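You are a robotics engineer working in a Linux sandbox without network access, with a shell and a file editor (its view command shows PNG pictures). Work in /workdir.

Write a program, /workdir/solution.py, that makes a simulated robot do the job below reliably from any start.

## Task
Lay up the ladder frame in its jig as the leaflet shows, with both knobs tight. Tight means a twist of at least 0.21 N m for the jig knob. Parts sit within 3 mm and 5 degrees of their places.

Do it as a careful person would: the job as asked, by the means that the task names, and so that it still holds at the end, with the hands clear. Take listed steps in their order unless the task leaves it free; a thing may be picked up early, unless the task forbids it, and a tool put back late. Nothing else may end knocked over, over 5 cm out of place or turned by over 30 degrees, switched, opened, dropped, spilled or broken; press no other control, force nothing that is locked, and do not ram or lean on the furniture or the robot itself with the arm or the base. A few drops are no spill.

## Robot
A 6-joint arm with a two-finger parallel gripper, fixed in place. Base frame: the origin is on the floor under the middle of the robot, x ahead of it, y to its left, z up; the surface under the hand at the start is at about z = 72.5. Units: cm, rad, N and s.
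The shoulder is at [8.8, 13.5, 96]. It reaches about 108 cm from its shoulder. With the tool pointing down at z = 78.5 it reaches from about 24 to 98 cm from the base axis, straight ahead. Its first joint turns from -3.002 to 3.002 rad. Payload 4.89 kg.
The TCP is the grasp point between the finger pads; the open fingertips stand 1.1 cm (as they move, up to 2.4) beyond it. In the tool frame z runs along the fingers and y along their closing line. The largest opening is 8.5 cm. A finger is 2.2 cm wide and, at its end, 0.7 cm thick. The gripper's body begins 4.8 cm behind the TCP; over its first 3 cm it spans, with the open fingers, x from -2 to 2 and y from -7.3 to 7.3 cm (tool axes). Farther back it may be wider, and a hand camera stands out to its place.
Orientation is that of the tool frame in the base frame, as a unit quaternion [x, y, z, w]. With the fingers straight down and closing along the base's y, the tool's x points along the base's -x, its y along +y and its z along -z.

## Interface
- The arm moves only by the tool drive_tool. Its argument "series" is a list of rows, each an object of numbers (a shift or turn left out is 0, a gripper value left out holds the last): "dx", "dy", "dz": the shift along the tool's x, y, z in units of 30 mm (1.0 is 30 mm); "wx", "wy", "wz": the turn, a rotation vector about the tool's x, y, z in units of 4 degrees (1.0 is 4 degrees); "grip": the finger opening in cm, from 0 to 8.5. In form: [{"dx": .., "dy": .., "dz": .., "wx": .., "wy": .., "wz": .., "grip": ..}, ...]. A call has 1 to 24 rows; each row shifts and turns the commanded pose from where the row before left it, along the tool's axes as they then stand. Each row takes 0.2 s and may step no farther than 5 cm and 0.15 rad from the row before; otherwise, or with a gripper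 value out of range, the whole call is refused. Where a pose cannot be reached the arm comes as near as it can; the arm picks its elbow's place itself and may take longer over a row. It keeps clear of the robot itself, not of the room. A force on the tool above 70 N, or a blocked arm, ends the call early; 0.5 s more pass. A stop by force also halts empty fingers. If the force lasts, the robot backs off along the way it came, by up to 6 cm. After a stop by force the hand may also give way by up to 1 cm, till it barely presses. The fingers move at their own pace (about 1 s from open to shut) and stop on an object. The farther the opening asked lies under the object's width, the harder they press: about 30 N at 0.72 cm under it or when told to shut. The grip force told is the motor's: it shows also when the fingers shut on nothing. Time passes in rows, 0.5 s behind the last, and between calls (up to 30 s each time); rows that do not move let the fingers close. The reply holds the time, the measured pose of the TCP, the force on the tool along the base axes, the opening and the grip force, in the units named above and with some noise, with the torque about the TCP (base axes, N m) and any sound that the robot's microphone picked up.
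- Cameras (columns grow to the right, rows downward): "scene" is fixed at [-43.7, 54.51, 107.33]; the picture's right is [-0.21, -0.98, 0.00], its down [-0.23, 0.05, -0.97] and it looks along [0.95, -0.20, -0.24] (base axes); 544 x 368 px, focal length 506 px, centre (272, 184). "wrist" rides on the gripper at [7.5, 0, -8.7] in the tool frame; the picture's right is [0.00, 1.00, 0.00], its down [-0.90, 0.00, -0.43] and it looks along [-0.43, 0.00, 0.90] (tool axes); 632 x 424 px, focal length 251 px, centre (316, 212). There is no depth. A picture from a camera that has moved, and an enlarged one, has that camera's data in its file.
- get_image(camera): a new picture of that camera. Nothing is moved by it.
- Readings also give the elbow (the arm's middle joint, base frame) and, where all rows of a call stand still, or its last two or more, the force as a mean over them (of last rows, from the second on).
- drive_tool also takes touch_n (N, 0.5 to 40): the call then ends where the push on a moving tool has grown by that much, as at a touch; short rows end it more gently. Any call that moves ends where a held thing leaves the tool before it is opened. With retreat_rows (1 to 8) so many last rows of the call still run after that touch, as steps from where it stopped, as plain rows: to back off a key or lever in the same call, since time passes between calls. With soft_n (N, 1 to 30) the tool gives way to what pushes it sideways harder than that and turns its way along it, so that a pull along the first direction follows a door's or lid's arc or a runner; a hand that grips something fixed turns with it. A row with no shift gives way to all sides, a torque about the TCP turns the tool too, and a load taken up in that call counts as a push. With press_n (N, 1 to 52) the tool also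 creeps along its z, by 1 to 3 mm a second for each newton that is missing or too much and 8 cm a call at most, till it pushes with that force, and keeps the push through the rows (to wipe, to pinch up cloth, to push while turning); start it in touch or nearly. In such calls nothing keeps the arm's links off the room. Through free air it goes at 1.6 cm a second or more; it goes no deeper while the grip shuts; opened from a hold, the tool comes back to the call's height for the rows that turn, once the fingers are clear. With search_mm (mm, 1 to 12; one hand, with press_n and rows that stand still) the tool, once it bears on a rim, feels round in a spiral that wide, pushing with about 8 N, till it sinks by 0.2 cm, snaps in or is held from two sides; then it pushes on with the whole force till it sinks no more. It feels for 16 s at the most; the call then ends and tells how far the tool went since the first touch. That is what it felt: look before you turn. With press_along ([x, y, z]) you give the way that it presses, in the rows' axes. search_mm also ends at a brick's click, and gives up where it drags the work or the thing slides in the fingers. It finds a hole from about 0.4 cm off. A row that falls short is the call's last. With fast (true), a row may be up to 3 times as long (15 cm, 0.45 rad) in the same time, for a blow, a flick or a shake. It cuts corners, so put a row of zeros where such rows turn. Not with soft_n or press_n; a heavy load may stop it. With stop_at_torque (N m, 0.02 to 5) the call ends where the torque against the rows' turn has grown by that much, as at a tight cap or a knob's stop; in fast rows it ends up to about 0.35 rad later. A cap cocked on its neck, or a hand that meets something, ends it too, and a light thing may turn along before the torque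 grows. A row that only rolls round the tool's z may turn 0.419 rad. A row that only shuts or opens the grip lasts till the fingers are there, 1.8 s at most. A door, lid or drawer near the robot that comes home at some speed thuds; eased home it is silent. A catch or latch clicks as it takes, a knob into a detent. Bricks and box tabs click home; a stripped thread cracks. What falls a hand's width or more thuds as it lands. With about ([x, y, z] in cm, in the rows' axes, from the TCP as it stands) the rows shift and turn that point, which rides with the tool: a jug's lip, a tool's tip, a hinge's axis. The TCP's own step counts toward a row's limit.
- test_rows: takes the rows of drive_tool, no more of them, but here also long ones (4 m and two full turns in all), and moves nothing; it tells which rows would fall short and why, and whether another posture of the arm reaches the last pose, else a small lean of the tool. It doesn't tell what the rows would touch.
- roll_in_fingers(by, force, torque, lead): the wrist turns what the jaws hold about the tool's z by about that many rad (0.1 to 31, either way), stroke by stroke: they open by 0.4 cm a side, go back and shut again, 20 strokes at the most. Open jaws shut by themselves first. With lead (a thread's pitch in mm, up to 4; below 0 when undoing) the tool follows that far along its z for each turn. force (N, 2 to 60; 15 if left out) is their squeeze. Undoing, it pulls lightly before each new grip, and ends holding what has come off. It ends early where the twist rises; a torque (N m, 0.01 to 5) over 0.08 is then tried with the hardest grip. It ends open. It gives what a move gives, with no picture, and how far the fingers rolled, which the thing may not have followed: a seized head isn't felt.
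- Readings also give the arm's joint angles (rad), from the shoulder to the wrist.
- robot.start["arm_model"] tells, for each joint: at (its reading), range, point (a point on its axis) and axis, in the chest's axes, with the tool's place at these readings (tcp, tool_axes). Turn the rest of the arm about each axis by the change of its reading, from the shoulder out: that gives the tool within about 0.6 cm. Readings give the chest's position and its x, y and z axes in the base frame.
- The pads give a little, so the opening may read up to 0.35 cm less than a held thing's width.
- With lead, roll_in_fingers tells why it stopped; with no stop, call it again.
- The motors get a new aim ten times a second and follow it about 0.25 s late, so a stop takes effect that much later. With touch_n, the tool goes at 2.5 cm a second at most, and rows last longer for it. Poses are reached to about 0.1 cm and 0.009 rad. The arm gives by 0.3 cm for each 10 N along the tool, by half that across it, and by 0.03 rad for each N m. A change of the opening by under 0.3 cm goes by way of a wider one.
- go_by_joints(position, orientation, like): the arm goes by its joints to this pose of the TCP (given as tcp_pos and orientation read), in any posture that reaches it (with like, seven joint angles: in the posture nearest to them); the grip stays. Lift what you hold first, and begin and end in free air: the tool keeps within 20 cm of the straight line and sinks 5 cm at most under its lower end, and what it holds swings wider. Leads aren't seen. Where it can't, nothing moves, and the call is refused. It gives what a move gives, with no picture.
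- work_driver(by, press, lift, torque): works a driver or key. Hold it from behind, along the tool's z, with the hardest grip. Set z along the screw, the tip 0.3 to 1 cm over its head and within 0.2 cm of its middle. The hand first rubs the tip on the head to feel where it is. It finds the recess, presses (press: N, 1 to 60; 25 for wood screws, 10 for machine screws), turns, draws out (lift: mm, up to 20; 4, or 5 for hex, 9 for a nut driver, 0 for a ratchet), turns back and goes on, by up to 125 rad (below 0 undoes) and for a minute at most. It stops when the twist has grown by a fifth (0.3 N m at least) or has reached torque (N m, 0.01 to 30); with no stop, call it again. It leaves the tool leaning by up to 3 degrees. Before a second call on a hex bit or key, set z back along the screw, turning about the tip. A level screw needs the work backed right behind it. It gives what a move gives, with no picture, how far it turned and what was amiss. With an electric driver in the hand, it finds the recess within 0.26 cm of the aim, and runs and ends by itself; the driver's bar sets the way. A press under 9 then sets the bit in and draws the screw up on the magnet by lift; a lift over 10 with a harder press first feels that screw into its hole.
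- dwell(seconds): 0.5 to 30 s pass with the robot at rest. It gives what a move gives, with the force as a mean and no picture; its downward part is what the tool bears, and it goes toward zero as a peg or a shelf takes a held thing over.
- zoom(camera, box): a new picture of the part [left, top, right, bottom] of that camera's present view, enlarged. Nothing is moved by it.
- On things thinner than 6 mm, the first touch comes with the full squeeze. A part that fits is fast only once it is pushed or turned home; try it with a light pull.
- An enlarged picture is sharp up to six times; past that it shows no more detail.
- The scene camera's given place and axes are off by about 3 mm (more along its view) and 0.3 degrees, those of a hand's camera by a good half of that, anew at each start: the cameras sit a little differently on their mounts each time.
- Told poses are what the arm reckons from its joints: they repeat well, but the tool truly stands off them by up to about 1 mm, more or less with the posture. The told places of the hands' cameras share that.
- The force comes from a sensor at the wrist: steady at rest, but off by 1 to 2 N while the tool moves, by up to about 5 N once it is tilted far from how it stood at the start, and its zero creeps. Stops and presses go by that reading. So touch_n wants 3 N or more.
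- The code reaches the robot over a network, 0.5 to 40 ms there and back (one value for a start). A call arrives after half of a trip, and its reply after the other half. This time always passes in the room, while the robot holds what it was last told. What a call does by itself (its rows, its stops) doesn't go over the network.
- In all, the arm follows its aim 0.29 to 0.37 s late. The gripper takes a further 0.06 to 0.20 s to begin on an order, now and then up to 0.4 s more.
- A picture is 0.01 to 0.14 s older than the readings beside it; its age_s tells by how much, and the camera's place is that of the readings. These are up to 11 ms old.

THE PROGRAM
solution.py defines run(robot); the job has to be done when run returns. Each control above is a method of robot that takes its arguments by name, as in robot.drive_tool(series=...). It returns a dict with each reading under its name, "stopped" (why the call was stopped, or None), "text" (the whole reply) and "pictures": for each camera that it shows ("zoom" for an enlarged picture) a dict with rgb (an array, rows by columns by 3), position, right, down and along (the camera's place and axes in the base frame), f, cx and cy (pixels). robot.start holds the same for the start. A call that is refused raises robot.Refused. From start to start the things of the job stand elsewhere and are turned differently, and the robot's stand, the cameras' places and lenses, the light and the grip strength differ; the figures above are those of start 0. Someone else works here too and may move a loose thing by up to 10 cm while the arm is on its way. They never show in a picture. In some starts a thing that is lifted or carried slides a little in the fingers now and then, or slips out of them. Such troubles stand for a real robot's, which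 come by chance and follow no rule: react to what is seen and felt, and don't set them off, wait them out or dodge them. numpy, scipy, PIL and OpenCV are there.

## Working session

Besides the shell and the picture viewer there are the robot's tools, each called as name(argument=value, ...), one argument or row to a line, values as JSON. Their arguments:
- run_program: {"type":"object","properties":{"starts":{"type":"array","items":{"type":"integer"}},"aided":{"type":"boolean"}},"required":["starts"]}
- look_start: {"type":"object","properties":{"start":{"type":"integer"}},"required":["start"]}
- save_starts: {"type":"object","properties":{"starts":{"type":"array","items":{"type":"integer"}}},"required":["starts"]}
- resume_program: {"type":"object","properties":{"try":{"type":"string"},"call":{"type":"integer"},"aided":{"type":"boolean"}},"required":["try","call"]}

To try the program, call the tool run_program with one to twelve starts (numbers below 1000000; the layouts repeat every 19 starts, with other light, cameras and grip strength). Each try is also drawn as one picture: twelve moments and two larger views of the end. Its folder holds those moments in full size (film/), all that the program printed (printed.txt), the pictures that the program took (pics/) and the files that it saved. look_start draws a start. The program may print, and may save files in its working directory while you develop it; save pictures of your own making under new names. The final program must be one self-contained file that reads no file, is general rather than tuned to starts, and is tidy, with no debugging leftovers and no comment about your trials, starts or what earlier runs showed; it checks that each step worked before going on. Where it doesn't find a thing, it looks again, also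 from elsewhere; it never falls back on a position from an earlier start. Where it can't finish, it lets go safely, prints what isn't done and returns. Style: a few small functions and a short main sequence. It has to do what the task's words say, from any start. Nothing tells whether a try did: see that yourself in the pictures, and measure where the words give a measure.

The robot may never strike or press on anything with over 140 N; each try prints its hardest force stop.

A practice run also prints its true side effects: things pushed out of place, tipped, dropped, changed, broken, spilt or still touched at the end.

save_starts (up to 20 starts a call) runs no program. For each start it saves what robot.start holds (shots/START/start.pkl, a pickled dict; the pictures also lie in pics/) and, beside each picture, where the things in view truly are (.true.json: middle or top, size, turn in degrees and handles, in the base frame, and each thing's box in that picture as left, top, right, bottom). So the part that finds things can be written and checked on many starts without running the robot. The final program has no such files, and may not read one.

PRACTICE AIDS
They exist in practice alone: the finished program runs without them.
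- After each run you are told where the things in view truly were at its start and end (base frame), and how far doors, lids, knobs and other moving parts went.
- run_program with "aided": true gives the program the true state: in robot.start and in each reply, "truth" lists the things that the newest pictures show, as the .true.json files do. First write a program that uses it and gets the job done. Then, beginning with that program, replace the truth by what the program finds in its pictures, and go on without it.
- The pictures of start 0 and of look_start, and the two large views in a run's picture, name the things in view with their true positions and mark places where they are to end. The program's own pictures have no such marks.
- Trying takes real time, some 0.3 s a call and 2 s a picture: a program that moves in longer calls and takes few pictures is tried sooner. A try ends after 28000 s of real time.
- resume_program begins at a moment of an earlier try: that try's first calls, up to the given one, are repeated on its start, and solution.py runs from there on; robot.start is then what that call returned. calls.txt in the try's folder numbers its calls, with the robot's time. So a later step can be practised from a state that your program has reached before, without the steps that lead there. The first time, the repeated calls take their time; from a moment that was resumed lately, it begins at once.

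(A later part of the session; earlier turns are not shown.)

run_program(
  starts=[109,110,111,112,113,114,118,120,123,124],
)

```text
start 109: the program ran to its end; ended at 1034 s after 510 calls; force stops 0; side effects: none; picture: runs/023_start109/film.png
truly, at the start (base frame, cm): jig pin middle [50.2, 12.3, 75.2], turned 9.0 degrees; flanged bush middle [80.0, 6.7, 74.3], turned 53.0 degrees; jig pin middle [36.0, 15.1, 75.2], turned 123.0 degrees; flanged bush middle [61.9, -8.6, 74.3], turned 41.0 degrees; jig pin middle [86.4, -3.3, 75.2], turned -20.0 degrees; flanged bush middle [81.6, -0.3, 74.3], turned 134.0 degrees; jig pin middle [50.1, 6.4, 75.2], turned 58.0 degrees; flanged bush middle [73.3, 28.4, 74.3], turned 18.0 degrees; side rail middle [33.2, 45.3, 73.7], turned 45.0 degrees; slotted end tube middle [18.7, 59.6, 73.7], turned -122.0 degrees; lifting lug middle [70.9, 13.5, 76.2], turned -46.0 degrees; bridge clamp middle [22.5, 28.8, 73.1], turned -43.0 degrees; side rail middle [30.8, 51.6, 73.7], turned 45.0 degrees; slotted end tube middle [11.8, 52.8, 73.7], turned 135.0 degrees; lifting lug middle [74.2, 16.6, 76.2], turned -46.0 degrees; bridge clamp middle [42.6, 14.9, 73.1], turned 102.0 degrees
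truly, at the end (base frame, cm): jig pin middle [50.1, 44.7, 77.0], turned -5.0 degrees; flanged bush middle [46.4, 45.3, 78.1], turned 85.0 degrees; jig pin middle [36.6, 31.2, 77.0], turned 155.0 degrees; flanged bush middle [56.2, 14.7, 78.1], turned 58.0 degrees; jig pin middle [66.0, 28.9, 77.0], turned 8.0 degrees; flanged bush middle [66.5, 25.1, 78.1], turned -150.0 degrees; jig pin middle [52.4, 15.4, 77.0], turned 79.0 degrees; flanged bush middle [36.1, 34.9, 78.1], turned 37.0 degrees; side rail middle [56.5, 35.2, 77.3], turned -45.0 degrees; slotted end tube middle [40.9, 40.5, 77.3], turned -135.0 degrees; lifting lug middle [40.9, 40.5, 79.3], turned 45.0 degrees; bridge clamp middle [56.5, 24.7, 79.2], turned 45.0 degrees; side rail middle [46.1, 24.8, 77.3], turned -45.0 degrees; slotted end tube middle [61.7, 19.6, 77.3], turned 45.0 degrees; lifting lug middle [61.8, 19.6, 79.3], turned 44.0 degrees; bridge clamp middle [46.0, 35.3, 79.2], turned -135.0 degrees
The frame is laid up and clamped.
sim time 1034.4

start 110: the program ran to its end; ended at 991 s after 502 calls; force stops 0; side effects: none; picture: runs/023_start110/film.png
truly, at the start (base frame, cm): jig pin middle [61.5, 19.1, 75.2], turned 101.0 degrees; flanged bush middle [50.1, 2.2, 73.4], turned -65.0 degrees; jig pin middle [82.9, 5.7, 75.2], turned -47.0 degrees; flanged bush middle [81.6, 18.9, 74.3], turned -31.0 degrees; jig pin middle [73.6, 29.2, 75.2], turned -110.0 degrees; flanged bush middle [83.4, 13.9, 74.3], turned -75.0 degrees; jig pin middle [87.8, 20.2, 75.2], turned 57.0 degrees; flanged bush middle [60.2, 41.8, 74.3], turned 114.0 degrees; side rail middle [29.2, 46.8, 73.7], turned 43.0 degrees; slotted end tube middle [21.8, 57.7, 73.7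], turned -126.0 degrees; lifting lug middle [69.9, 16.3, 76.2], turned -45.0 degrees; bridge clamp middle [28.8, 25.9, 73.1], turned 147.0 degrees; side rail middle [25.5, 53.0, 73.7], turned 45.0 degrees; slotted end tube middle [28.5, 72.6, 73.7], turned -154.0 degrees; lifting lug middle [73.1, 19.5, 76.2], turned -45.0 degrees; bridge clamp middle [44.5, 12.8, 73.1], turned -60.0 degrees
truly, at the end (base frame, cm): jig pin middle [33.0, 34.7, 77.0], turned 178.0 degrees; flanged bush middle [63.0, 28.6, 78.1], turned -173.0 degrees; jig pin middle [48.9, 18.9, 77.0], turned -47.0 degrees; flanged bush middle [42.9, 48.8, 78.1], turned -15.0 degrees; jig pin middle [46.6, 48.3, 77.0], turned -77.0 degrees; flanged bush middle [52.7, 18.3, 78.1], turned -66.0 degrees; jig pin middle [62.4, 32.4, 77.0], turned 73.0 degrees; flanged bush middle [32.5, 38.5, 78.1], turned 128.0 degrees; side rail middle [42.5, 28.4, 77.3], turned -45.0 degrees; slotted end tube middle [37.3, 44.0, 77.3], turned -135.0 degrees; lifting lug middle [37.3, 44.0, 79.3], turned 45.0 degrees; bridge clamp middle [42.5, 38.8, 79.2], turned -135.0 degrees; side rail middle [53.0, 38.7, 77.3], turned -45.0 degrees; slotted end tube middle [58.1, 23.2, 77.3], turned -135.0 degrees; lifting lug middle [58.1, 23.1, 79.3], turned 45.0 degrees; bridge clamp middle [53.0, 28.3, 79.2], turned 45.0 degrees
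The frame is laid up and clamped.
sim time 990.5

start 111: the program ran to its end; ended at 1108 s after 503 calls; force stops 0; side effects: none; picture: runs/023_start111/film.png
truly, at the start (base frame, cm): jig pin middle [58.1, 12.4, 76.4], turned 23.0 degrees; flanged bush middle [49.0, 15.2, 74.3], turned 48.0 degrees; jig pin middle [91.0, 7.1, 75.2], turned -7.0 degrees; flanged bush middle [75.0, 45.7, 74.3], turned -130.0 degrees; jig pin middle [44.3, 30.0, 76.4], turned -39.0 degrees; flanged bush middle [57.0, 19.9, 74.3], turned -99.0 degrees; jig pin middle [83.4, 0.8, 75.2], turned 117.0 degrees; flanged bush middle [61.0, 6.1, 74.3], turned -87.0 degrees; side rail middle [43.5, 54.4, 73.7], turned 39.0 degrees; slotted end tube middle [24.5, 65.0, 73.7], turned -60.0 degrees; lifting lug middle [81.7, 20.9, 76.2], turned -45.0 degrees; bridge clamp middle [40.8, 31.8, 73.1], turned -29.0 degrees; side rail middle [39.6, 60.4, 73.7], turned 43.0 degrees; slotted end tube middle [39.6, 77.6, 73.7], turned 137.0 degrees; lifting lug middle [84.9, 24.0, 76.2], turned -45.0 degrees; bridge clamp middle [53.9, 17.1, 73.1], turned -45.0 degrees
truly, at the end (base frame, cm): jig pin middle [57.2, 51.8, 77.0], turned 56.0 degrees; flanged bush middle [43.1, 42.0, 78.1], turned 107.0 degrees; jig pin middle [73.1, 36.0, 77.0], turned 5.0 degrees; flanged bush middle [53.5, 52.3, 78.1], turned -127.0 degrees; jig pin middle [43.6, 38.2, 77.0], turned -35.0 degrees; flanged bush middle [73.6, 32.2, 78.1], turned -83.0 degrees; jig pin middle [59.5, 22.5, 77.0], turned 150.0 degrees; flanged bush middle [63.1, 21.9, 78.1], turned -70.0 degrees; side rail middle [63.5, 42.2, 77.3], turned -45.0 degrees; slotted end tube middle [47.9, 47.5,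 77.3], turned -135.0 degrees; lifting lug middle [48.0, 47.5, 79.3], turned 45.0 degrees; bridge clamp middle [63.6, 31.9, 79.2], turned 45.0 degrees; side rail middle [53.1, 32.0, 77.3], turned -45.0 degrees; slotted end tube middle [68.7, 26.7, 77.3], turned 45.0 degrees; lifting lug middle [68.7, 26.7, 79.3], turned 45.0 degrees; bridge clamp middle [53.1, 42.3, 79.2], turned 45.0 degrees
The frame is laid up and clamped.
sim time 1107.5

start 112: the program ran to its end; ended at 1212 s after 578 calls; force stops 0; side effects: none; picture: runs/023_start112/film.png
truly, at the start (base frame, cm): jig pin middle [78.1, 29.0, 75.2], turned -85.0 degrees; flanged bush middle [95.5, 37.0, 74.3], turned 91.0 degrees; jig pin middle [86.0, -3.1, 75.2], turned 132.0 degrees; flanged bush middle [83.1, 29.9, 75.0], turned -104.0 degrees; jig pin middle [98.0, 17.1, 75.2], turned -139.0 degrees; flanged bush middle [97.8, 28.6, 74.3], turned -75.0 degrees; jig pin middle [52.0, 22.6, 75.2], turned 71.0 degrees; flanged bush middle [96.1, 22.5, 74.3], turned -60.0 degrees; side rail middle [39.1, 50.6, 73.7], turned 45.0 degrees; slotted end tube middle [17.9, 58.4, 73.7], turned -122.0 degrees; lifting lug middle [81.7, 20.9, 76.2], turned -45.0 degrees; bridge clamp middle [39.6, 33.0, 73.1], turned -47.0 degrees; side rail middle [37.3, 62.9, 73.7], turned 40.0 degrees; slotted end tube middle [32.5, 76.1, 73.7], turned 27.0 degrees; lifting lug middle [84.9, 24.0, 76.2], turned -45.0 degrees; bridge clamp middle [53.6, 13.0, 73.1], turned 144.0 degrees
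truly, at the end (base frame, cm): jig pin middle [57.2, 51.8, 77.0], turned -57.0 degrees; flanged bush middle [73.5, 32.3, 78.1], turned 157.0 degrees; jig pin middle [59.5, 22.4, 77.0], turned 161.0 degrees; flanged bush middle [43.1, 41.9, 78.1], turned -52.0 degrees; jig pin middle [73.0, 36.0, 77.0], turned -123.0 degrees; flanged bush middle [63.3, 21.8, 78.1], turned -75.0 degrees; jig pin middle [43.6, 38.3, 77.0], turned 72.0 degrees; flanged bush middle [53.5, 52.4, 78.1], turned -51.0 degrees; side rail middle [53.2, 31.9, 77.3], turned -45.0 degrees; slotted end tube middle [48.0, 47.6, 77.3], turned -135.0 degrees; lifting lug middle [48.0, 47.5, 79.3], turned 45.0 degrees; bridge clamp middle [63.5, 31.8, 79.2], turned 45.0 degrees; side rail middle [63.5, 42.3, 77.3], turned -45.0 degrees; slotted end tube middle [68.8, 26.7, 77.3], turned 45.0 degrees; lifting lug middle [68.8, 26.7, 79.3], turned 45.0 degrees; bridge clamp middle [53.1, 42.4, 79.2], turned -135.0 degrees
Trying again: the fingers met something by the rail.
Trying again: the part slipped out of the fingers.
Trying again: the part slipped out of the fingers.
Trying again: the part slipped out of the fingers.
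The frame is laid up and clamped.
sim time 1212.5

start 113: the program ran to its end; ended at 1046 s after 529 calls; force stops 0; side effects: none; picture: runs/023_start113/film.png
truly, at the start (base frame, cm): jig pin middle [68.4, -0.3, 75.2], turned -168.0 degrees; flanged bush middle [103.8, 25.1, 74.3], turned -50.0 degrees; jig pin middle [56.3, 12.1, 76.4], turned -33.0 degrees; flanged bush middle [79.3, 20.4, 74.3], turned -21.0 degrees; jig pin middle [73.3, 15.1, 75.2], turned 145.0 degrees; flanged bush middle [80.3, -4.4, 74.3], turned 28.0 degrees; jig pin middle [79.1, 35.7, 75.2], turned 136.0 degrees; flanged bush middle [84.0, 1.7, 74.3], turned 97.0 degrees; side rail middle [42.1, 48.0, 73.7], turned 43.0 degrees; slotted end tube middle [25.7, 51.9, 73.7], turned 16.0 degrees; lifting lug middle [86.5, 16.7, 76.2], turned -48.0 degrees; bridge clamp middle [41.4, 29.3, 73.1], turned -55.0 degrees; side rail middle [43.9, 58.2, 73.7], turned 49.0 degrees; slotted end tube middle [37.5, 70.7, 73.7], turned -151.0 degrees; lifting lug middle [89.9, 19.7, 76.2], turned -48.0 degrees; bridge clamp middle [55.7, 13.8, 73.1], turned 131.0 degrees
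truly, at the end (base frame, cm): jig pin middle [76.6, 32.4, 77.0], turned -136.0 degrees; flanged bush middle [77.1, 28.6, 78.1], turned -95.0 degrees; jig pin middle [47.2, 34.7, 77.0], turned -2.0 degrees; flanged bush middle [46.7, 38.6, 78.1], turned 82.0 degrees; jig pin middle [63.0, 18.9, 77.0], turned 144.0 degrees; flanged bush middle [66.8, 18.3, 78.1], turned 44.0 degrees; jig pin middle [60.7, 48.3, 77.0], turned 136.0 degrees; flanged bush middle [57.0, 48.9, 78.1], turned 142.0 degrees; side rail middle [56.7, 28.5, 77.3], turned -45.0 degrees; slotted end tube middle [51.5, 44.0, 77.3], turned 45.0 degrees; lifting lug middle [51.5, 44.0, 79.3], turned 45.0 degrees; bridge clamp middle [56.7, 38.8, 79.2], turned 45.0 degrees; side rail middle [67.1, 38.7, 77.3], turned -45.0 degrees; slotted end tube middle [72.2, 23.1, 77.3], turned -135.0 degrees; lifting lug middle [72.2, 23.1, 79.3], turned 45.0 degrees; bridge clamp middle [67.1, 28.4, 79.2], turned -135.0 degrees
Trying again: the part slipped out of the fingers.
The frame is laid up and clamped.
sim time 1046.2

start 114: the program ran to its end; ended at 1315 s after 625 calls; force stops 0; side effects: none; picture: runs/023_start114/film.png
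truly, at the start (base frame, cm): jig pin middle [83.7, -10.1, 75.2], turned 90.0 degrees; flanged bush middle [91.9, 19.8, 74.3], turned 36.0 degrees; jig pin middle [40.9, 17.7, 76.4], turned -141.0 degrees; flanged bush middle [79.8, 27.0, 74.3], turned 153.0 degrees; jig pin middle [83.1, -1.6, 75.2], turned -2.0 degrees; flanged bush middle [58.8, 0.9, 73.4], turned 59.0 degrees; jig pin middle [51.2, 8.3, 76.4], turned -49.0 degrees; flanged bush middle [101.5, 11.1, 74.3], turned 18.0 degrees; side rail middle [36.8, 41.7, 73.7], turned 45.0 degrees; slotted end tube middle [19.2, 47.2, 73.7], turned 15.0 degrees; lifting lug middle [77.0, 10.2, 76.2], turned -41.0 degrees; bridge clamp middle [35.5, 23.4, 73.1], turned -47.0 degrees; side rail middle [33.6, 48.1, 73.7], turned 51.0 degrees; slotted end tube middle [29.2, 65.9, 73.7], turned -171.0 degrees; lifting lug middle [79.9, 13.6, 76.2], turned -41.0 degrees; bridge clamp middle [51.6, 8.6, 73.1], turned -63.0 degrees
truly, at the end (base frame, cm): jig pin middle [69.5, 25.3, 77.0], turned 118.0 degrees; flanged bush middle [50.0, 41.8, 78.1], turned 65.0 degrees; jig pin middle [40.1, 27.7, 77.0], turned -126.0 degrees; flanged bush middle [39.6, 31.5, 78.1], turned -161.0 degrees; jig pin middle [56.0, 11.8, 77.0], turned 11.0 degrees; flanged bush middle [70.0, 21.7, 78.1], turned -8.0 degrees; jig pin middle [53.7, 41.2, 77.0], turned -7.0 degrees; flanged bush middle [59.8, 11.3, 78.1], turned 23.0 degrees; side rail middle [60.0, 31.7, 77.3], turned -45.0 degrees; slotted end tube middle [44.4, 37.0, 77.3], turned 45.0 degrees; lifting lug middle [44.4, 36.9, 79.3], turned 45.0 degrees; bridge clamp middle [49.6, 31.8, 79.2], turned 45.0 degrees; side rail middle [49.7, 21.3, 77.3], turned -45.0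 degrees; slotted end tube middle [65.2, 16.0, 77.3], turned -135.0 degrees; lifting lug middle [65.2, 16.0, 79.3], turned 44.0 degrees; bridge clamp middle [60.1, 21.3, 79.2], turned 45.0 degrees
Trying again: the part slipped out of the fingers.
Trying again: the fingers did not get the bush.
Trying again: the fingers did not get the bush.
Trying again: the fingers did not get the bush.
Trying again: the bush is not where it was.
The frame is laid up and clamped.
sim time 1315.4

start 118: the program ran to its end; ended at 1363 s after 613 calls; force stops 0; side effects: none; picture: runs/023_start118/film.png
truly, at the start (base frame, cm): jig pin middle [73.8, 4.1, 75.2], turned 21.0 degrees; flanged bush middle [41.6, 35.2, 74.3], turned 172.0 degrees; jig pin middle [84.0, 36.3, 75.2], turned -47.0 degrees; flanged bush middle [70.6, 27.2, 74.3], turned 51.0 degrees; jig pin middle [78.3, 35.3, 75.2], turned -11.0 degrees; flanged bush middle [73.9, -2.3, 74.3], turned 112.0 degrees; jig pin middle [58.0, 12.5, 73.5], turned 43.0 degrees; flanged bush middle [52.6, 12.2, 74.3], turned -51.0 degrees; side rail middle [37.9, 57.6, 73.7], turned 40.0 degrees; slotted end tube middle [20.3, 62.7, 73.7], turned -172.0 degrees; lifting lug middle [78.1, 24.4, 76.2], turned -45.0 degrees; bridge clamp middle [33.2, 34.1, 73.1], turned -46.0 degrees; side rail middle [30.3, 59.2, 73.7], turned 45.0 degrees; slotted end tube middle [35.6, 80.8, 73.7], turned -128.0 degrees; lifting lug middle [81.3, 27.6, 76.2], turned -45.0 degrees; bridge clamp middle [50.3, 21.8, 73.1], turned -49.0 degrees
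truly, at the end (base frame, cm): jig pin middle [55.9, 26.0, 77.0], turned 53.0 degrees; flanged bush middle [70.0, 35.8, 78.1], turned -174.0 degrees; jig pin middle [53.6, 55.3, 77.0], turned -11.0 degrees; flanged bush middle [49.7, 55.9, 78.1], turned 140.0 degrees; jig pin middle [40.1, 41.8, 77.0], turned 22.0 degrees; flanged bush middle [59.8, 25.4, 78.1], turned 142.0 degrees; jig pin middle [69.5, 39.5, 77.0], turned -89.0 degrees; flanged bush middle [39.6, 45.6, 78.1], turned 9.0 degrees; side rail middle [59.9, 45.8, 77.3], turned -45.0 degrees; slotted end tube middle [44.3, 51.0, 77.3], turned -135.0 degrees; lifting lug middle [44.4, 51.0, 79.3], turned 45.0 degrees; bridge clamp middle [49.6, 45.9, 79.2], turned 45.0 degrees; side rail middle [49.6, 35.5, 77.3], turned -45.0 degrees; slotted end tube middle [65.2, 30.2, 77.3], turned -135.0 degrees; lifting lug middle [65.2, 30.3, 79.3], turned 45.0 degrees; bridge clamp middle [60.1, 35.4, 79.2], turned 45.0 degrees
Trying again: the fingers did not get the pin.
Trying again: the pin does not go in.
The frame is laid up and clamped.
sim time 1363.3

start 120: the program ran to its end; ended at 1132 s after 543 calls; force stops 0; side effects: none; picture: runs/023_start120/film.png
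truly, at the start (base frame, cm): jig pin middle [71.7, 3.5, 75.2], turned 146.0 degrees; flanged bush middle [42.4, 27.5, 74.3], turned -146.0 degrees; jig pin middle [51.1, 12.8, 75.2], turned -70.0 degrees; flanged bush middle [77.7, 41.1, 74.3], turned 133.0 degrees; jig pin middle [74.3, 33.9, 75.2], turned 48.0 degrees; flanged bush middle [29.0, 30.0, 74.3], turned -50.0 degrees; jig pin middle [38.3, 19.2, 75.2], turned 70.0 degrees; flanged bush middle [77.7, 0.9, 74.3], turned 141.0 degrees; side rail middle [28.0, 53.9, 73.7], turned 46.0 degrees; slotted end tube middle [5.5, 67.8, 73.7], turned 92.0 degrees; lifting lug middle [71.1, 24.4, 76.2], turned -45.0 degrees; bridge clamp middle [30.8, 37.1, 73.1], turned -33.0 degrees; side rail middle [28.9, 65.5, 73.7], turned 51.0 degrees; slotted end tube middle [22.5, 78.0, 73.7], turned 94.0 degrees; lifting lug middle [74.2, 27.6, 76.2], turned -45.0 degrees; bridge clamp middle [43.3, 20.6, 73.1], turned -45.0 degrees
truly, at the end (base frame, cm): jig pin middle [62.5, 39.5, 77.0], turned -170.0 degrees; flanged bush middle [52.6, 25.4, 78.1], turned 173.0 degrees; jig pin middle [48.9, 25.9, 77.0], turned -56.0 degrees; flanged bush middle [42.9, 55.9, 78.1], turned 148.0 degrees; jig pin middle [46.6, 55.4, 77.0], turned 78.0 degrees; flanged bush middle [32.5, 45.5, 78.1], turned -18.0 degrees; jig pin middle [33.0, 41.8, 77.0], turned 105.0 degrees; flanged bush middle [63.0, 35.8, 78.1], turned -172.0 degrees; side rail middle [53.0, 45.8, 77.3], turned -45.0 degrees; slotted end tube middle [58.2, 30.2, 77.3], turned 45.0 degrees; lifting lug middle [37.3, 51.2, 79.3], turned 45.0 degrees; bridge clamp middle [53.0, 35.4, 79.2], turned 45.0 degrees; side rail middle [42.6, 35.4, 77.3], turned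 -45.0 degrees; slotted end tube middle [37.3, 51.2, 77.3], turned 45.0 degrees; lifting lug middle [58.2, 30.2, 79.3], turned 45.0 degrees; bridge clamp middle [42.5, 45.9, 79.2], turned 45.0 degrees
Trying again: the part slipped out of the fingers.
The frame is laid up and clamped.
sim time 1132.2

start 123: the program ran to its end; ended at 1131 s after 671 calls; force stops 1, the hardest at 70 N; side effects: none; picture: runs/023_start123/film.png
truly, at the start (base frame, cm): jig pin middle [54.5, 11.4, 75.2], turned 76.0 degrees; flanged bush middle [54.0, 21.9, 73.4], turned -171.0 degrees; jig pin middle [50.3, 14.8, 75.2], turned -66.0 degrees; flanged bush middle [79.3, 0.4, 74.3], turned -14.0 degrees; jig pin middle [62.5, 19.7, 75.2], turned -159.0 degrees; flanged bush middle [62.5, 5.3, 74.3], turned -66.0 degrees; jig pin middle [67.2, 0.6, 75.2], turned -112.0 degrees; flanged bush middle [77.7, 40.9, 74.3], turned -124.0 degrees; side rail middle [59.7, 60.5, 73.7], turned -45.0 degrees; slotted end tube middle [12.3, 61.5, 73.7], turned -1.0 degrees; lifting lug middle [78.1, 24.4, 76.2], turned -45.0 degrees; bridge clamp middle [23.7, 46.9, 73.1], turned -51.0 degrees; side rail middle [34.7, 66.1, 73.7], turned 41.0 degrees; slotted end tube middle [40.2, 82.6, 73.7], turned -127.0 degrees; lifting lug middle [81.3, 27.6, 76.2], turned -45.0 degrees; bridge clamp middle [50.3, 20.6, 73.1], turned -45.0 degrees
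truly, at the end (base frame, cm): jig pin middle [55.9, 25.9, 77.1], turned 101.0 degrees; flanged bush middle [54.0, 21.9, 73.4], turned -171.0 degrees; jig pin middle [40.1, 41.7, 77.1], turned -33.0 degrees; flanged bush middle [79.3, 0.4, 74.3], turned -14.0 degrees; jig pin middle [53.7, 55.3, 77.0], turned -87.0 degrees; flanged bush middle [62.5, 5.3, 74.3], turned -66.0 degrees; jig pin middle [69.5, 39.5, 77.0], turned -84.0 degrees; flanged bush middle [77.7, 40.9, 74.3], turned -124.0 degrees; side rail middle [60.0, 45.8, 77.3], turned -45.0 degrees; slotted end tube middle [12.3, 61.5, 73.7], turned -1.0 degrees; lifting lug middle [78.1, 24.4, 76.2], turned -45.0 degrees; bridge clamp middle [23.7, 46.9, 73.1], turned -51.0 degrees; side rail middle [49.8, 35.8, 78.1], turned -45.0 degrees; slotted end tube middle [40.2, 82.6, 73.7], turned -127.0 degrees; lifting lug middle [81.3, 27.6, 76.2], turned -45.0 degrees; bridge clamp middle [50.3, 20.6, 73.1], turned -45.0 degrees
Trying again: the rail does not sit right.
Trying again: the rail does not sit right.
Trying again: the rail does not sit right.
Trying again: the rail does not sit right.
Trying again: the rail holds fast.
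Trying again: the rail does not sit right.
Trying again: the rail does not sit right.
Trying again: the rail does not sit right.
Trying again: the rail does not sit right.
Trying again: the rail does not sit right.
Trying again: the rail does not sit right.
Trying again: the rail does not sit right.
Trying again: the rail does not sit right.
Trying again: the part slipped out of the fingers.
Trying again: no part for the next seat can be taken.
Trying again: no part for the next seat can be taken.
Stopped: a rail could not be seated.
Not done: rail, end tube, end tube, cross tube, bush, bush, bush, bush, lug, lug, clamp, clamp, knob, knob.
sim time 1130.6

start 124: the program ran to its end; ended at 1131 s after 537 calls; force stops 0; side effects: none; picture: runs/023_start124/film.png
truly, at the start (base frame, cm): jig pin middle [47.7, 26.7, 76.4], turned -86.0 degrees; flanged bush middle [67.8, 51.4, 74.3], turned 119.0 degrees; jig pin middle [61.4, 6.6, 75.2], turned -159.0 degrees; flanged bush middle [81.1, 12.0, 74.3], turned -49.0 degrees; jig pin middle [79.3, -0.8, 75.2], turned 140.0 degrees; flanged bush middle [71.7, 46.3, 74.3], turned -67.0 degrees; jig pin middle [86.3, 30.5, 75.2], turned 46.0 degrees; flanged bush middle [77.5, 34.9, 74.3], turned 148.0 degrees; side rail middle [36.7, 55.2, 73.7], turned 47.0 degrees; slotted end tube middle [22.3, 59.0, 73.7], turned 45.0 degrees; lifting lug middle [77.2, 22.2, 76.2], turned -48.0 degrees; bridge clamp middle [47.1, 21.1, 73.1], turned -46.0 degrees; side rail middle [37.4, 66.7, 73.7], turned -134.0 degrees; slotted end tube middle [19.5, 67.3, 73.7], turned 1.0 degrees; lifting lug middle [80.6, 25.2, 76.2], turned -48.0 degrees; bridge clamp middle [52.6, 22.3, 73.1], turned -47.0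 degrees
truly, at the end (base frame, cm): jig pin middle [40.1, 41.8, 77.0], turned -72.0 degrees; flanged bush middle [39.6, 45.6, 78.1], turned 149.0 degrees; jig pin middle [56.0, 25.9, 77.0], turned -143.0 degrees; flanged bush middle [70.1, 35.8, 78.1], turned 13.0 degrees; jig pin middle [69.5, 39.5, 77.0], turned 169.0 degrees; flanged bush middle [50.0, 55.9, 78.1], turned -69.0 degrees; jig pin middle [53.7, 55.3, 77.0], turned 78.0 degrees; flanged bush middle [59.7, 25.3, 78.1], turned -167.0 degrees; side rail middle [60.0, 45.8, 77.3], turned -45.0 degrees; slotted end tube middle [44.5, 51.2, 77.3], turned 45.0 degrees; lifting lug middle [44.5, 51.2, 79.3], turned 45.0 degrees; bridge clamp middle [49.6, 45.9, 79.2], turned 45.0 degrees; side rail middle [49.7, 35.5, 77.3], turned 135.0 degrees; slotted end tube middle [65.2, 30.3, 77.3], turned 45.0 degrees; lifting lug middle [65.2, 30.2, 79.3], turned 45.0 degrees; bridge clamp middle [60.0, 35.4, 79.2], turned 45.0 degrees
The frame is laid up and clamped.
sim time 1130.5
```

```bash
cd /workdir; ls runs | tail -15; wc -l src/*; cat runs/023_start123/printed.txt | tail -40
```

```text
020_start8
021_start14
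021_start15
021_start16
022_start16
023_start109
023_start110
023_start111
023_start112
023_start113
023_start114
023_start118
023_start120
023_start123
023_start124
  168 src/a_geometry.py
  140 src/b_models.py
  176 src/c_vision.py
  159 src/d_detect.py
  102 src/e_arm.py
  212 src/f_plan.py
  176 src/g_cell.py
  318 src/h_job.py
   61 src/z_probe.txt
 1512 total
Trying again: the rail does not sit right.
Trying again: the rail does not sit right.
Trying again: the rail does not sit right.
Trying again: the rail does not sit right.
Trying again: the rail holds fast.
Trying again: the rail does not sit right.
Trying again: the rail does not sit right.
Trying again: the rail does not sit right.
Trying again: the rail does not sit right.
Trying again: the rail does not sit right.
Trying again: the rail does not sit right.
Trying again: the rail does not sit right.
Trying again: the rail does not sit right.
Trying again: the part slipped out of the fingers.
Trying again: no part for the next seat can be taken.
Trying again: no part for the next seat can be taken.
Stopped: a rail could not be seated.
Not done: rail, end tube, end tube, cross tube, bush, bush, bush, bush, lug, lug, clamp, clamp, knob, knob.
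sim time 1130.6
```

```bash
cd /workdir; cat src/g_cell.py
```

```text
# ---------------------------------------------------------------- getting about and looking

STOCK = [LEAFLET, RACK] + [kind for kind in PARTS for _ in kind.seats]
GROUPS = (LEAFLET, RACK), (RAIL, CLAMP, CROSS_TUBE, END_TUBE), (LUG, KNOB, BUSH, PIN)
SURVEY = [(-20, -12), (-44, -12), (-46, 4), (-42, 17), (-21, 14), (0, 12), (20, 16), (40, 17), (42, 2), (42, -13),
          (21, -13), (21, 1), (0, -15)]
LEDGES = 0, 1.2, 2.5, 3, PLATE, PLATE + 1.3, PLATE + 2.5, PLATE + 3.7      # the heights at which a part may land


class Cell:
    """The arm, and what is known of the things around it."""

    def __init__(self, robot):
        self.arm = Arm(robot)
        self.jig, self.things, self.seated = None, [], []
        self.held = self.grip = None        # the held part, and its pose in the tool frame
        self.spot = None                    # where the last step took place
        self.turns = cycle((0, 0.6, -0.6, 1.2, -1.2))
        self.leeway = 0.0                   # after searches in vain, a fainter match counts

    def others(self, *parts):
        return [thing for thing in self.things if thing not in (*parts, self.held)]

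    def loose(self, kind=None):
        return [thing for thing in self.others(*self.seated) if thing.kind in PARTS and kind in (None, thing.kind)]

    def missing(self):
        return Counter(STOCK) - Counter(thing.kind for thing in self.things)

    def empty_seats(self):
        """The kinds and seats that are still to be filled, in the leaflet's order."""
        return [(kind, seat) for kind in PARTS for seat in kind.seats
                if not any(np.allclose(part.pose, self.jig.pose @ seat) for part in self.seated)]

    def is_clear(self, obstacles, T, margin):
        """Whether the hand, at that pose, keeps its distance from the obstacles and the bench."""
        shapes = [(self.arm.hand().shape, T, margin)]
        if self.held is not None:
            shapes.append((self.held.shape, T @ self.grip, margin + 0.04 * self.held.kind.size[0]))
        return all(apply(at, shape.corners)[:, 2].min() > BENCH + gap and obstacles.room(shape, at, gap) >= gap
                   for shape, at, gap in shapes)

    def arch(self, poses):
        """The poses, at heights at which the hand passes clear. If all things are known, what it holds is kept low."""
        obstacles, steps = Obstacles(self.others()), np.arange(len(poses))
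        low, heights = self.held is not None and not self.missing(), []
        for T in poses:
            levels = np.arange(BENCH + 2 if low else max(BENCH + 16, T[2, 3]), BENCH + 60, 0.5)
            heights.append(next((z for z in levels if self.is_clear(obstacles, raised(T, z - T[2, 3]), 1.1)), BENCH + 60))
        heights[0], heights[-1] = max(heights[0], poses[0][2, 3]), max(heights[-1], poses[-1][2, 3])
        heights = (heights - 1.2 * np.maximum(abs(steps[:, None] - steps) - 1, 0)).max(axis=1)
        return [raised(T, height - T[2, 3]) for T, height in zip(poses, heights)]

    def travel(self, goal):
        """Go up, across and down to the goal; where the straight way is out of reach, by way of the jig."""
        start, step = self.arm.aim, 4.0 if self.held is None else 1.8
        middle = goal.copy()
        middle[:2, 3] = apply(self.jig.pose, (0, -8, 0))[:2] if self.jig else 0.9 * goal[:2, 3]
        for stops in (start, goal), (start, middle, goal):
            poses = self.arch([start] + [T for a, b in zip(stops, stops[1:]) for T in way(a, b, step)])
            if all(reachable(T, 0) for T in poses[3:]):
                return self.arm.move(*poses, goal, step=step + 0.8)
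        raise Trouble('no free way for the arm')

    def look(self, point, distance=35, turn=0, lean=-0.2):
        """A picture of that place from above, with the hand turned so far from the arm's heading; or none."""
        obstacles = Obstacles(self.others())
        for pitch in sorted(np.arange(-0.6, 0.9, 0.05), key=lambda pitch: abs(pitch - lean)):
            T = tool_pose((0, 0, 0), np.arctan2(point[1], point[0]) + turn, pitch)
            T[:3, 3] = point - apply(T, (7.5 - 0.24 * distance, 0, 0.97 * distance - 8.7))
            if reachable(T) and self.is_clear(obstacles, T, 1.9):
                self.travel(T)
                return [self.arm.view()]
        return []

    def look_closely(self, part, turn):
        """A slanting picture of the part, and an enlarged one."""
        views = self.look(apply(part.pose, part.shape.middles[0]), 22 + part.kind.size[0] / 2, turn, 0.1)
        return views and views + self.arm.enlarge(views[0], apply(part.pose, part.shape.cloud))

    def find_jig(self):
        """Find the jig and set the camera right by it. Its frame has y away from the robot."""
        self.arm.grip(8.5)
        self.arm.move(raised(self.arm.aim, max(0, BENCH + 38 - self.arm.aim[2, 3])))
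        ahead, views = np.arctan2(*self.arm.pose[1::-1, 3]), []
        for bearing in ahead + np.array([0, 0.6, -0.6, 1.2, -1.2]):
            self.arm.move(flat(yaw=bearing) @ tool_pose((50, 0, BENCH + 45), 0, -0.15))
            views.append(self.arm.view())
            matches = Chart(views, flat(yaw=bearing) @ flat(55, 0, BENCH), (110, 130), []).matches(JIG, 4, [0])
            for jig in sorted(matches, key=lambda jig: -jig.score)[:1]:
                if jig.score > 0.5:
                    yaw = heading(jig.pose) + np.pi * (jig.pose[:2, 1] @ jig.place[:2] < 0)
                    jig.pose = flat(*jig.place[:2], BENCH + PLATE, yaw)
                    near = [view for u, v, turn in ((0, -3, 0), (-8, 0, -1.4), (8, 0, 1.4))
                            for view in self.look(apply(jig.pose, (u, v, 0)), 32, turn)]
                    calibrate(jig, near, self.arm.lens)
                    if jig.score > 0.7:
                        self.jig, self.things, self.spot = jig, [jig], jig.place
                        return near
        raise Trouble('the jig is not to be seen')

    def survey(self):
        turn = next(self.turns) / 2
        return [view for u, v in SURVEY for view in self.look(apply(self.jig.pose, (u, v, -PLATE)), 36, turn)]

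    def nests(self, kind):
        """The places made for a part of that kind."""
        slots = [rack.pose @ slot for rack in self.things if rack.kind is RACK for slot in RACK_SLOTS]
        return [self.jig.pose @ seat for seat in kind.seats] + slots * (kind is LUG)

    def forget(self, views):
        """Strike out the loose things that the views belie."""
        for thing in self.others(self.jig, *self.seated):
            shown = [view for view in best_views(thing, views) if view.merit(thing.place) > 3]
            if len(shown) > 1 and agreement(thing, shown, self.things) < thing.kind.proof:
                log(self, 'forget', thing.kind.name, agreement(thing, shown, self.things))  # DEV
                self.things.remove(thing)

    def matches(self, views, group, heights, middle):
        """The matches, best first, for the missing things of the group: about a point, or all over the bench."""
        frame, size = (self.jig.pose @ flat(-2, 8, -PLATE), (132, 76)) if middle is None else (
            flat(*middle[:2], BENCH, heading(self.jig.pose)), (64, 64))
        wanted = {kind: count for kind, count in self.missing().items() if kind in group}
        chart = Chart(views, frame, size, self.things) if wanted else None
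        found = [thing for kind, count in wanted.items()
                 for thing in chart.matches(kind, count + 3, heights if kind in PARTS else [0], self.nests(kind))]
        return sorted(found, key=lambda thing: -thing.score)

    def inspect(self, part, views):
        """Measure a doubtful match from close by and from two sides."""
        views = self.look_closely(part, -1.1) + self.look_closely(part, 1.1) + best_views(part, views, 2)
        views = [view.without(self.things) for view in views]
        part = refit(part, views, self.things)
        return part if part.kind.stem else refit_bar(part, views, self.things)

    def take_stock(self, views, heights, middle=None):
        """Find the missing things in the views."""
        for group in GROUPS:
            doubted = []
            for thing in self.matches(views, group, heights, middle):
                kind, alike = thing.kind, [other for other in doubted if other.kind is thing.kind]
                if self.missing()[kind] and thing.score > 0.25 and len(alike) < 5 and is_apart(thing, self.things + alike):
                    if len(self.seated) or thing.score < 0.72 or middle is not None: log(self, 'match', thing.kind.name, thing.score, twist_of(inv(self.jig.pose) @ thing.pose))  # DEV
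                    if kind in PARTS and thing.score < (0.7 if kind.stem else 0.8):
                        doubted.append(thing)
                        thing = self.inspect(thing, views)
                        log(self, '  close', thing.score, twist_of(inv(self.jig.pose) @ thing.pose), thing.pose[2, :3])  # DEV
                    if thing.score > kind.proof - self.leeway:
                        self.things.append(thing)
                        verify(self, thing)  # DEV

    def explore(self):
        """Find the jig, and the things that stand about it."""
        views = self.find_jig() + self.survey()
        calibrate(self.jig, views, self.arm.lens)
        self.take_stock(views, LEDGES[:2])
        if self.missing():
            self.take_stock(views + self.survey(), LEDGES)

    def search(self):
        """Look for what has moved: first where the last step took place, then all over the bench."""
        self.arm.grip(8.5)
        turn = next(self.turns)
        views = [view for angle in turn + np.array([0, 2.1, -2.1])
                 for view in self.look(np.r_[self.spot[:2] + 8 * flat(yaw=angle)[:2, 0], BENCH + 2], 31, turn)]
        self.forget(views)
        keep(self, views)  # DEV
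        self.take_stock(views, LEDGES, self.spot)
        if self.missing():
            views += self.survey()
            self.forget(views)
            keep(self, views)  # DEV
            self.take_stock(views, LEDGES)
        self.leeway = min(0.12, self.leeway + 0.03) if self.missing() else 0.0
```

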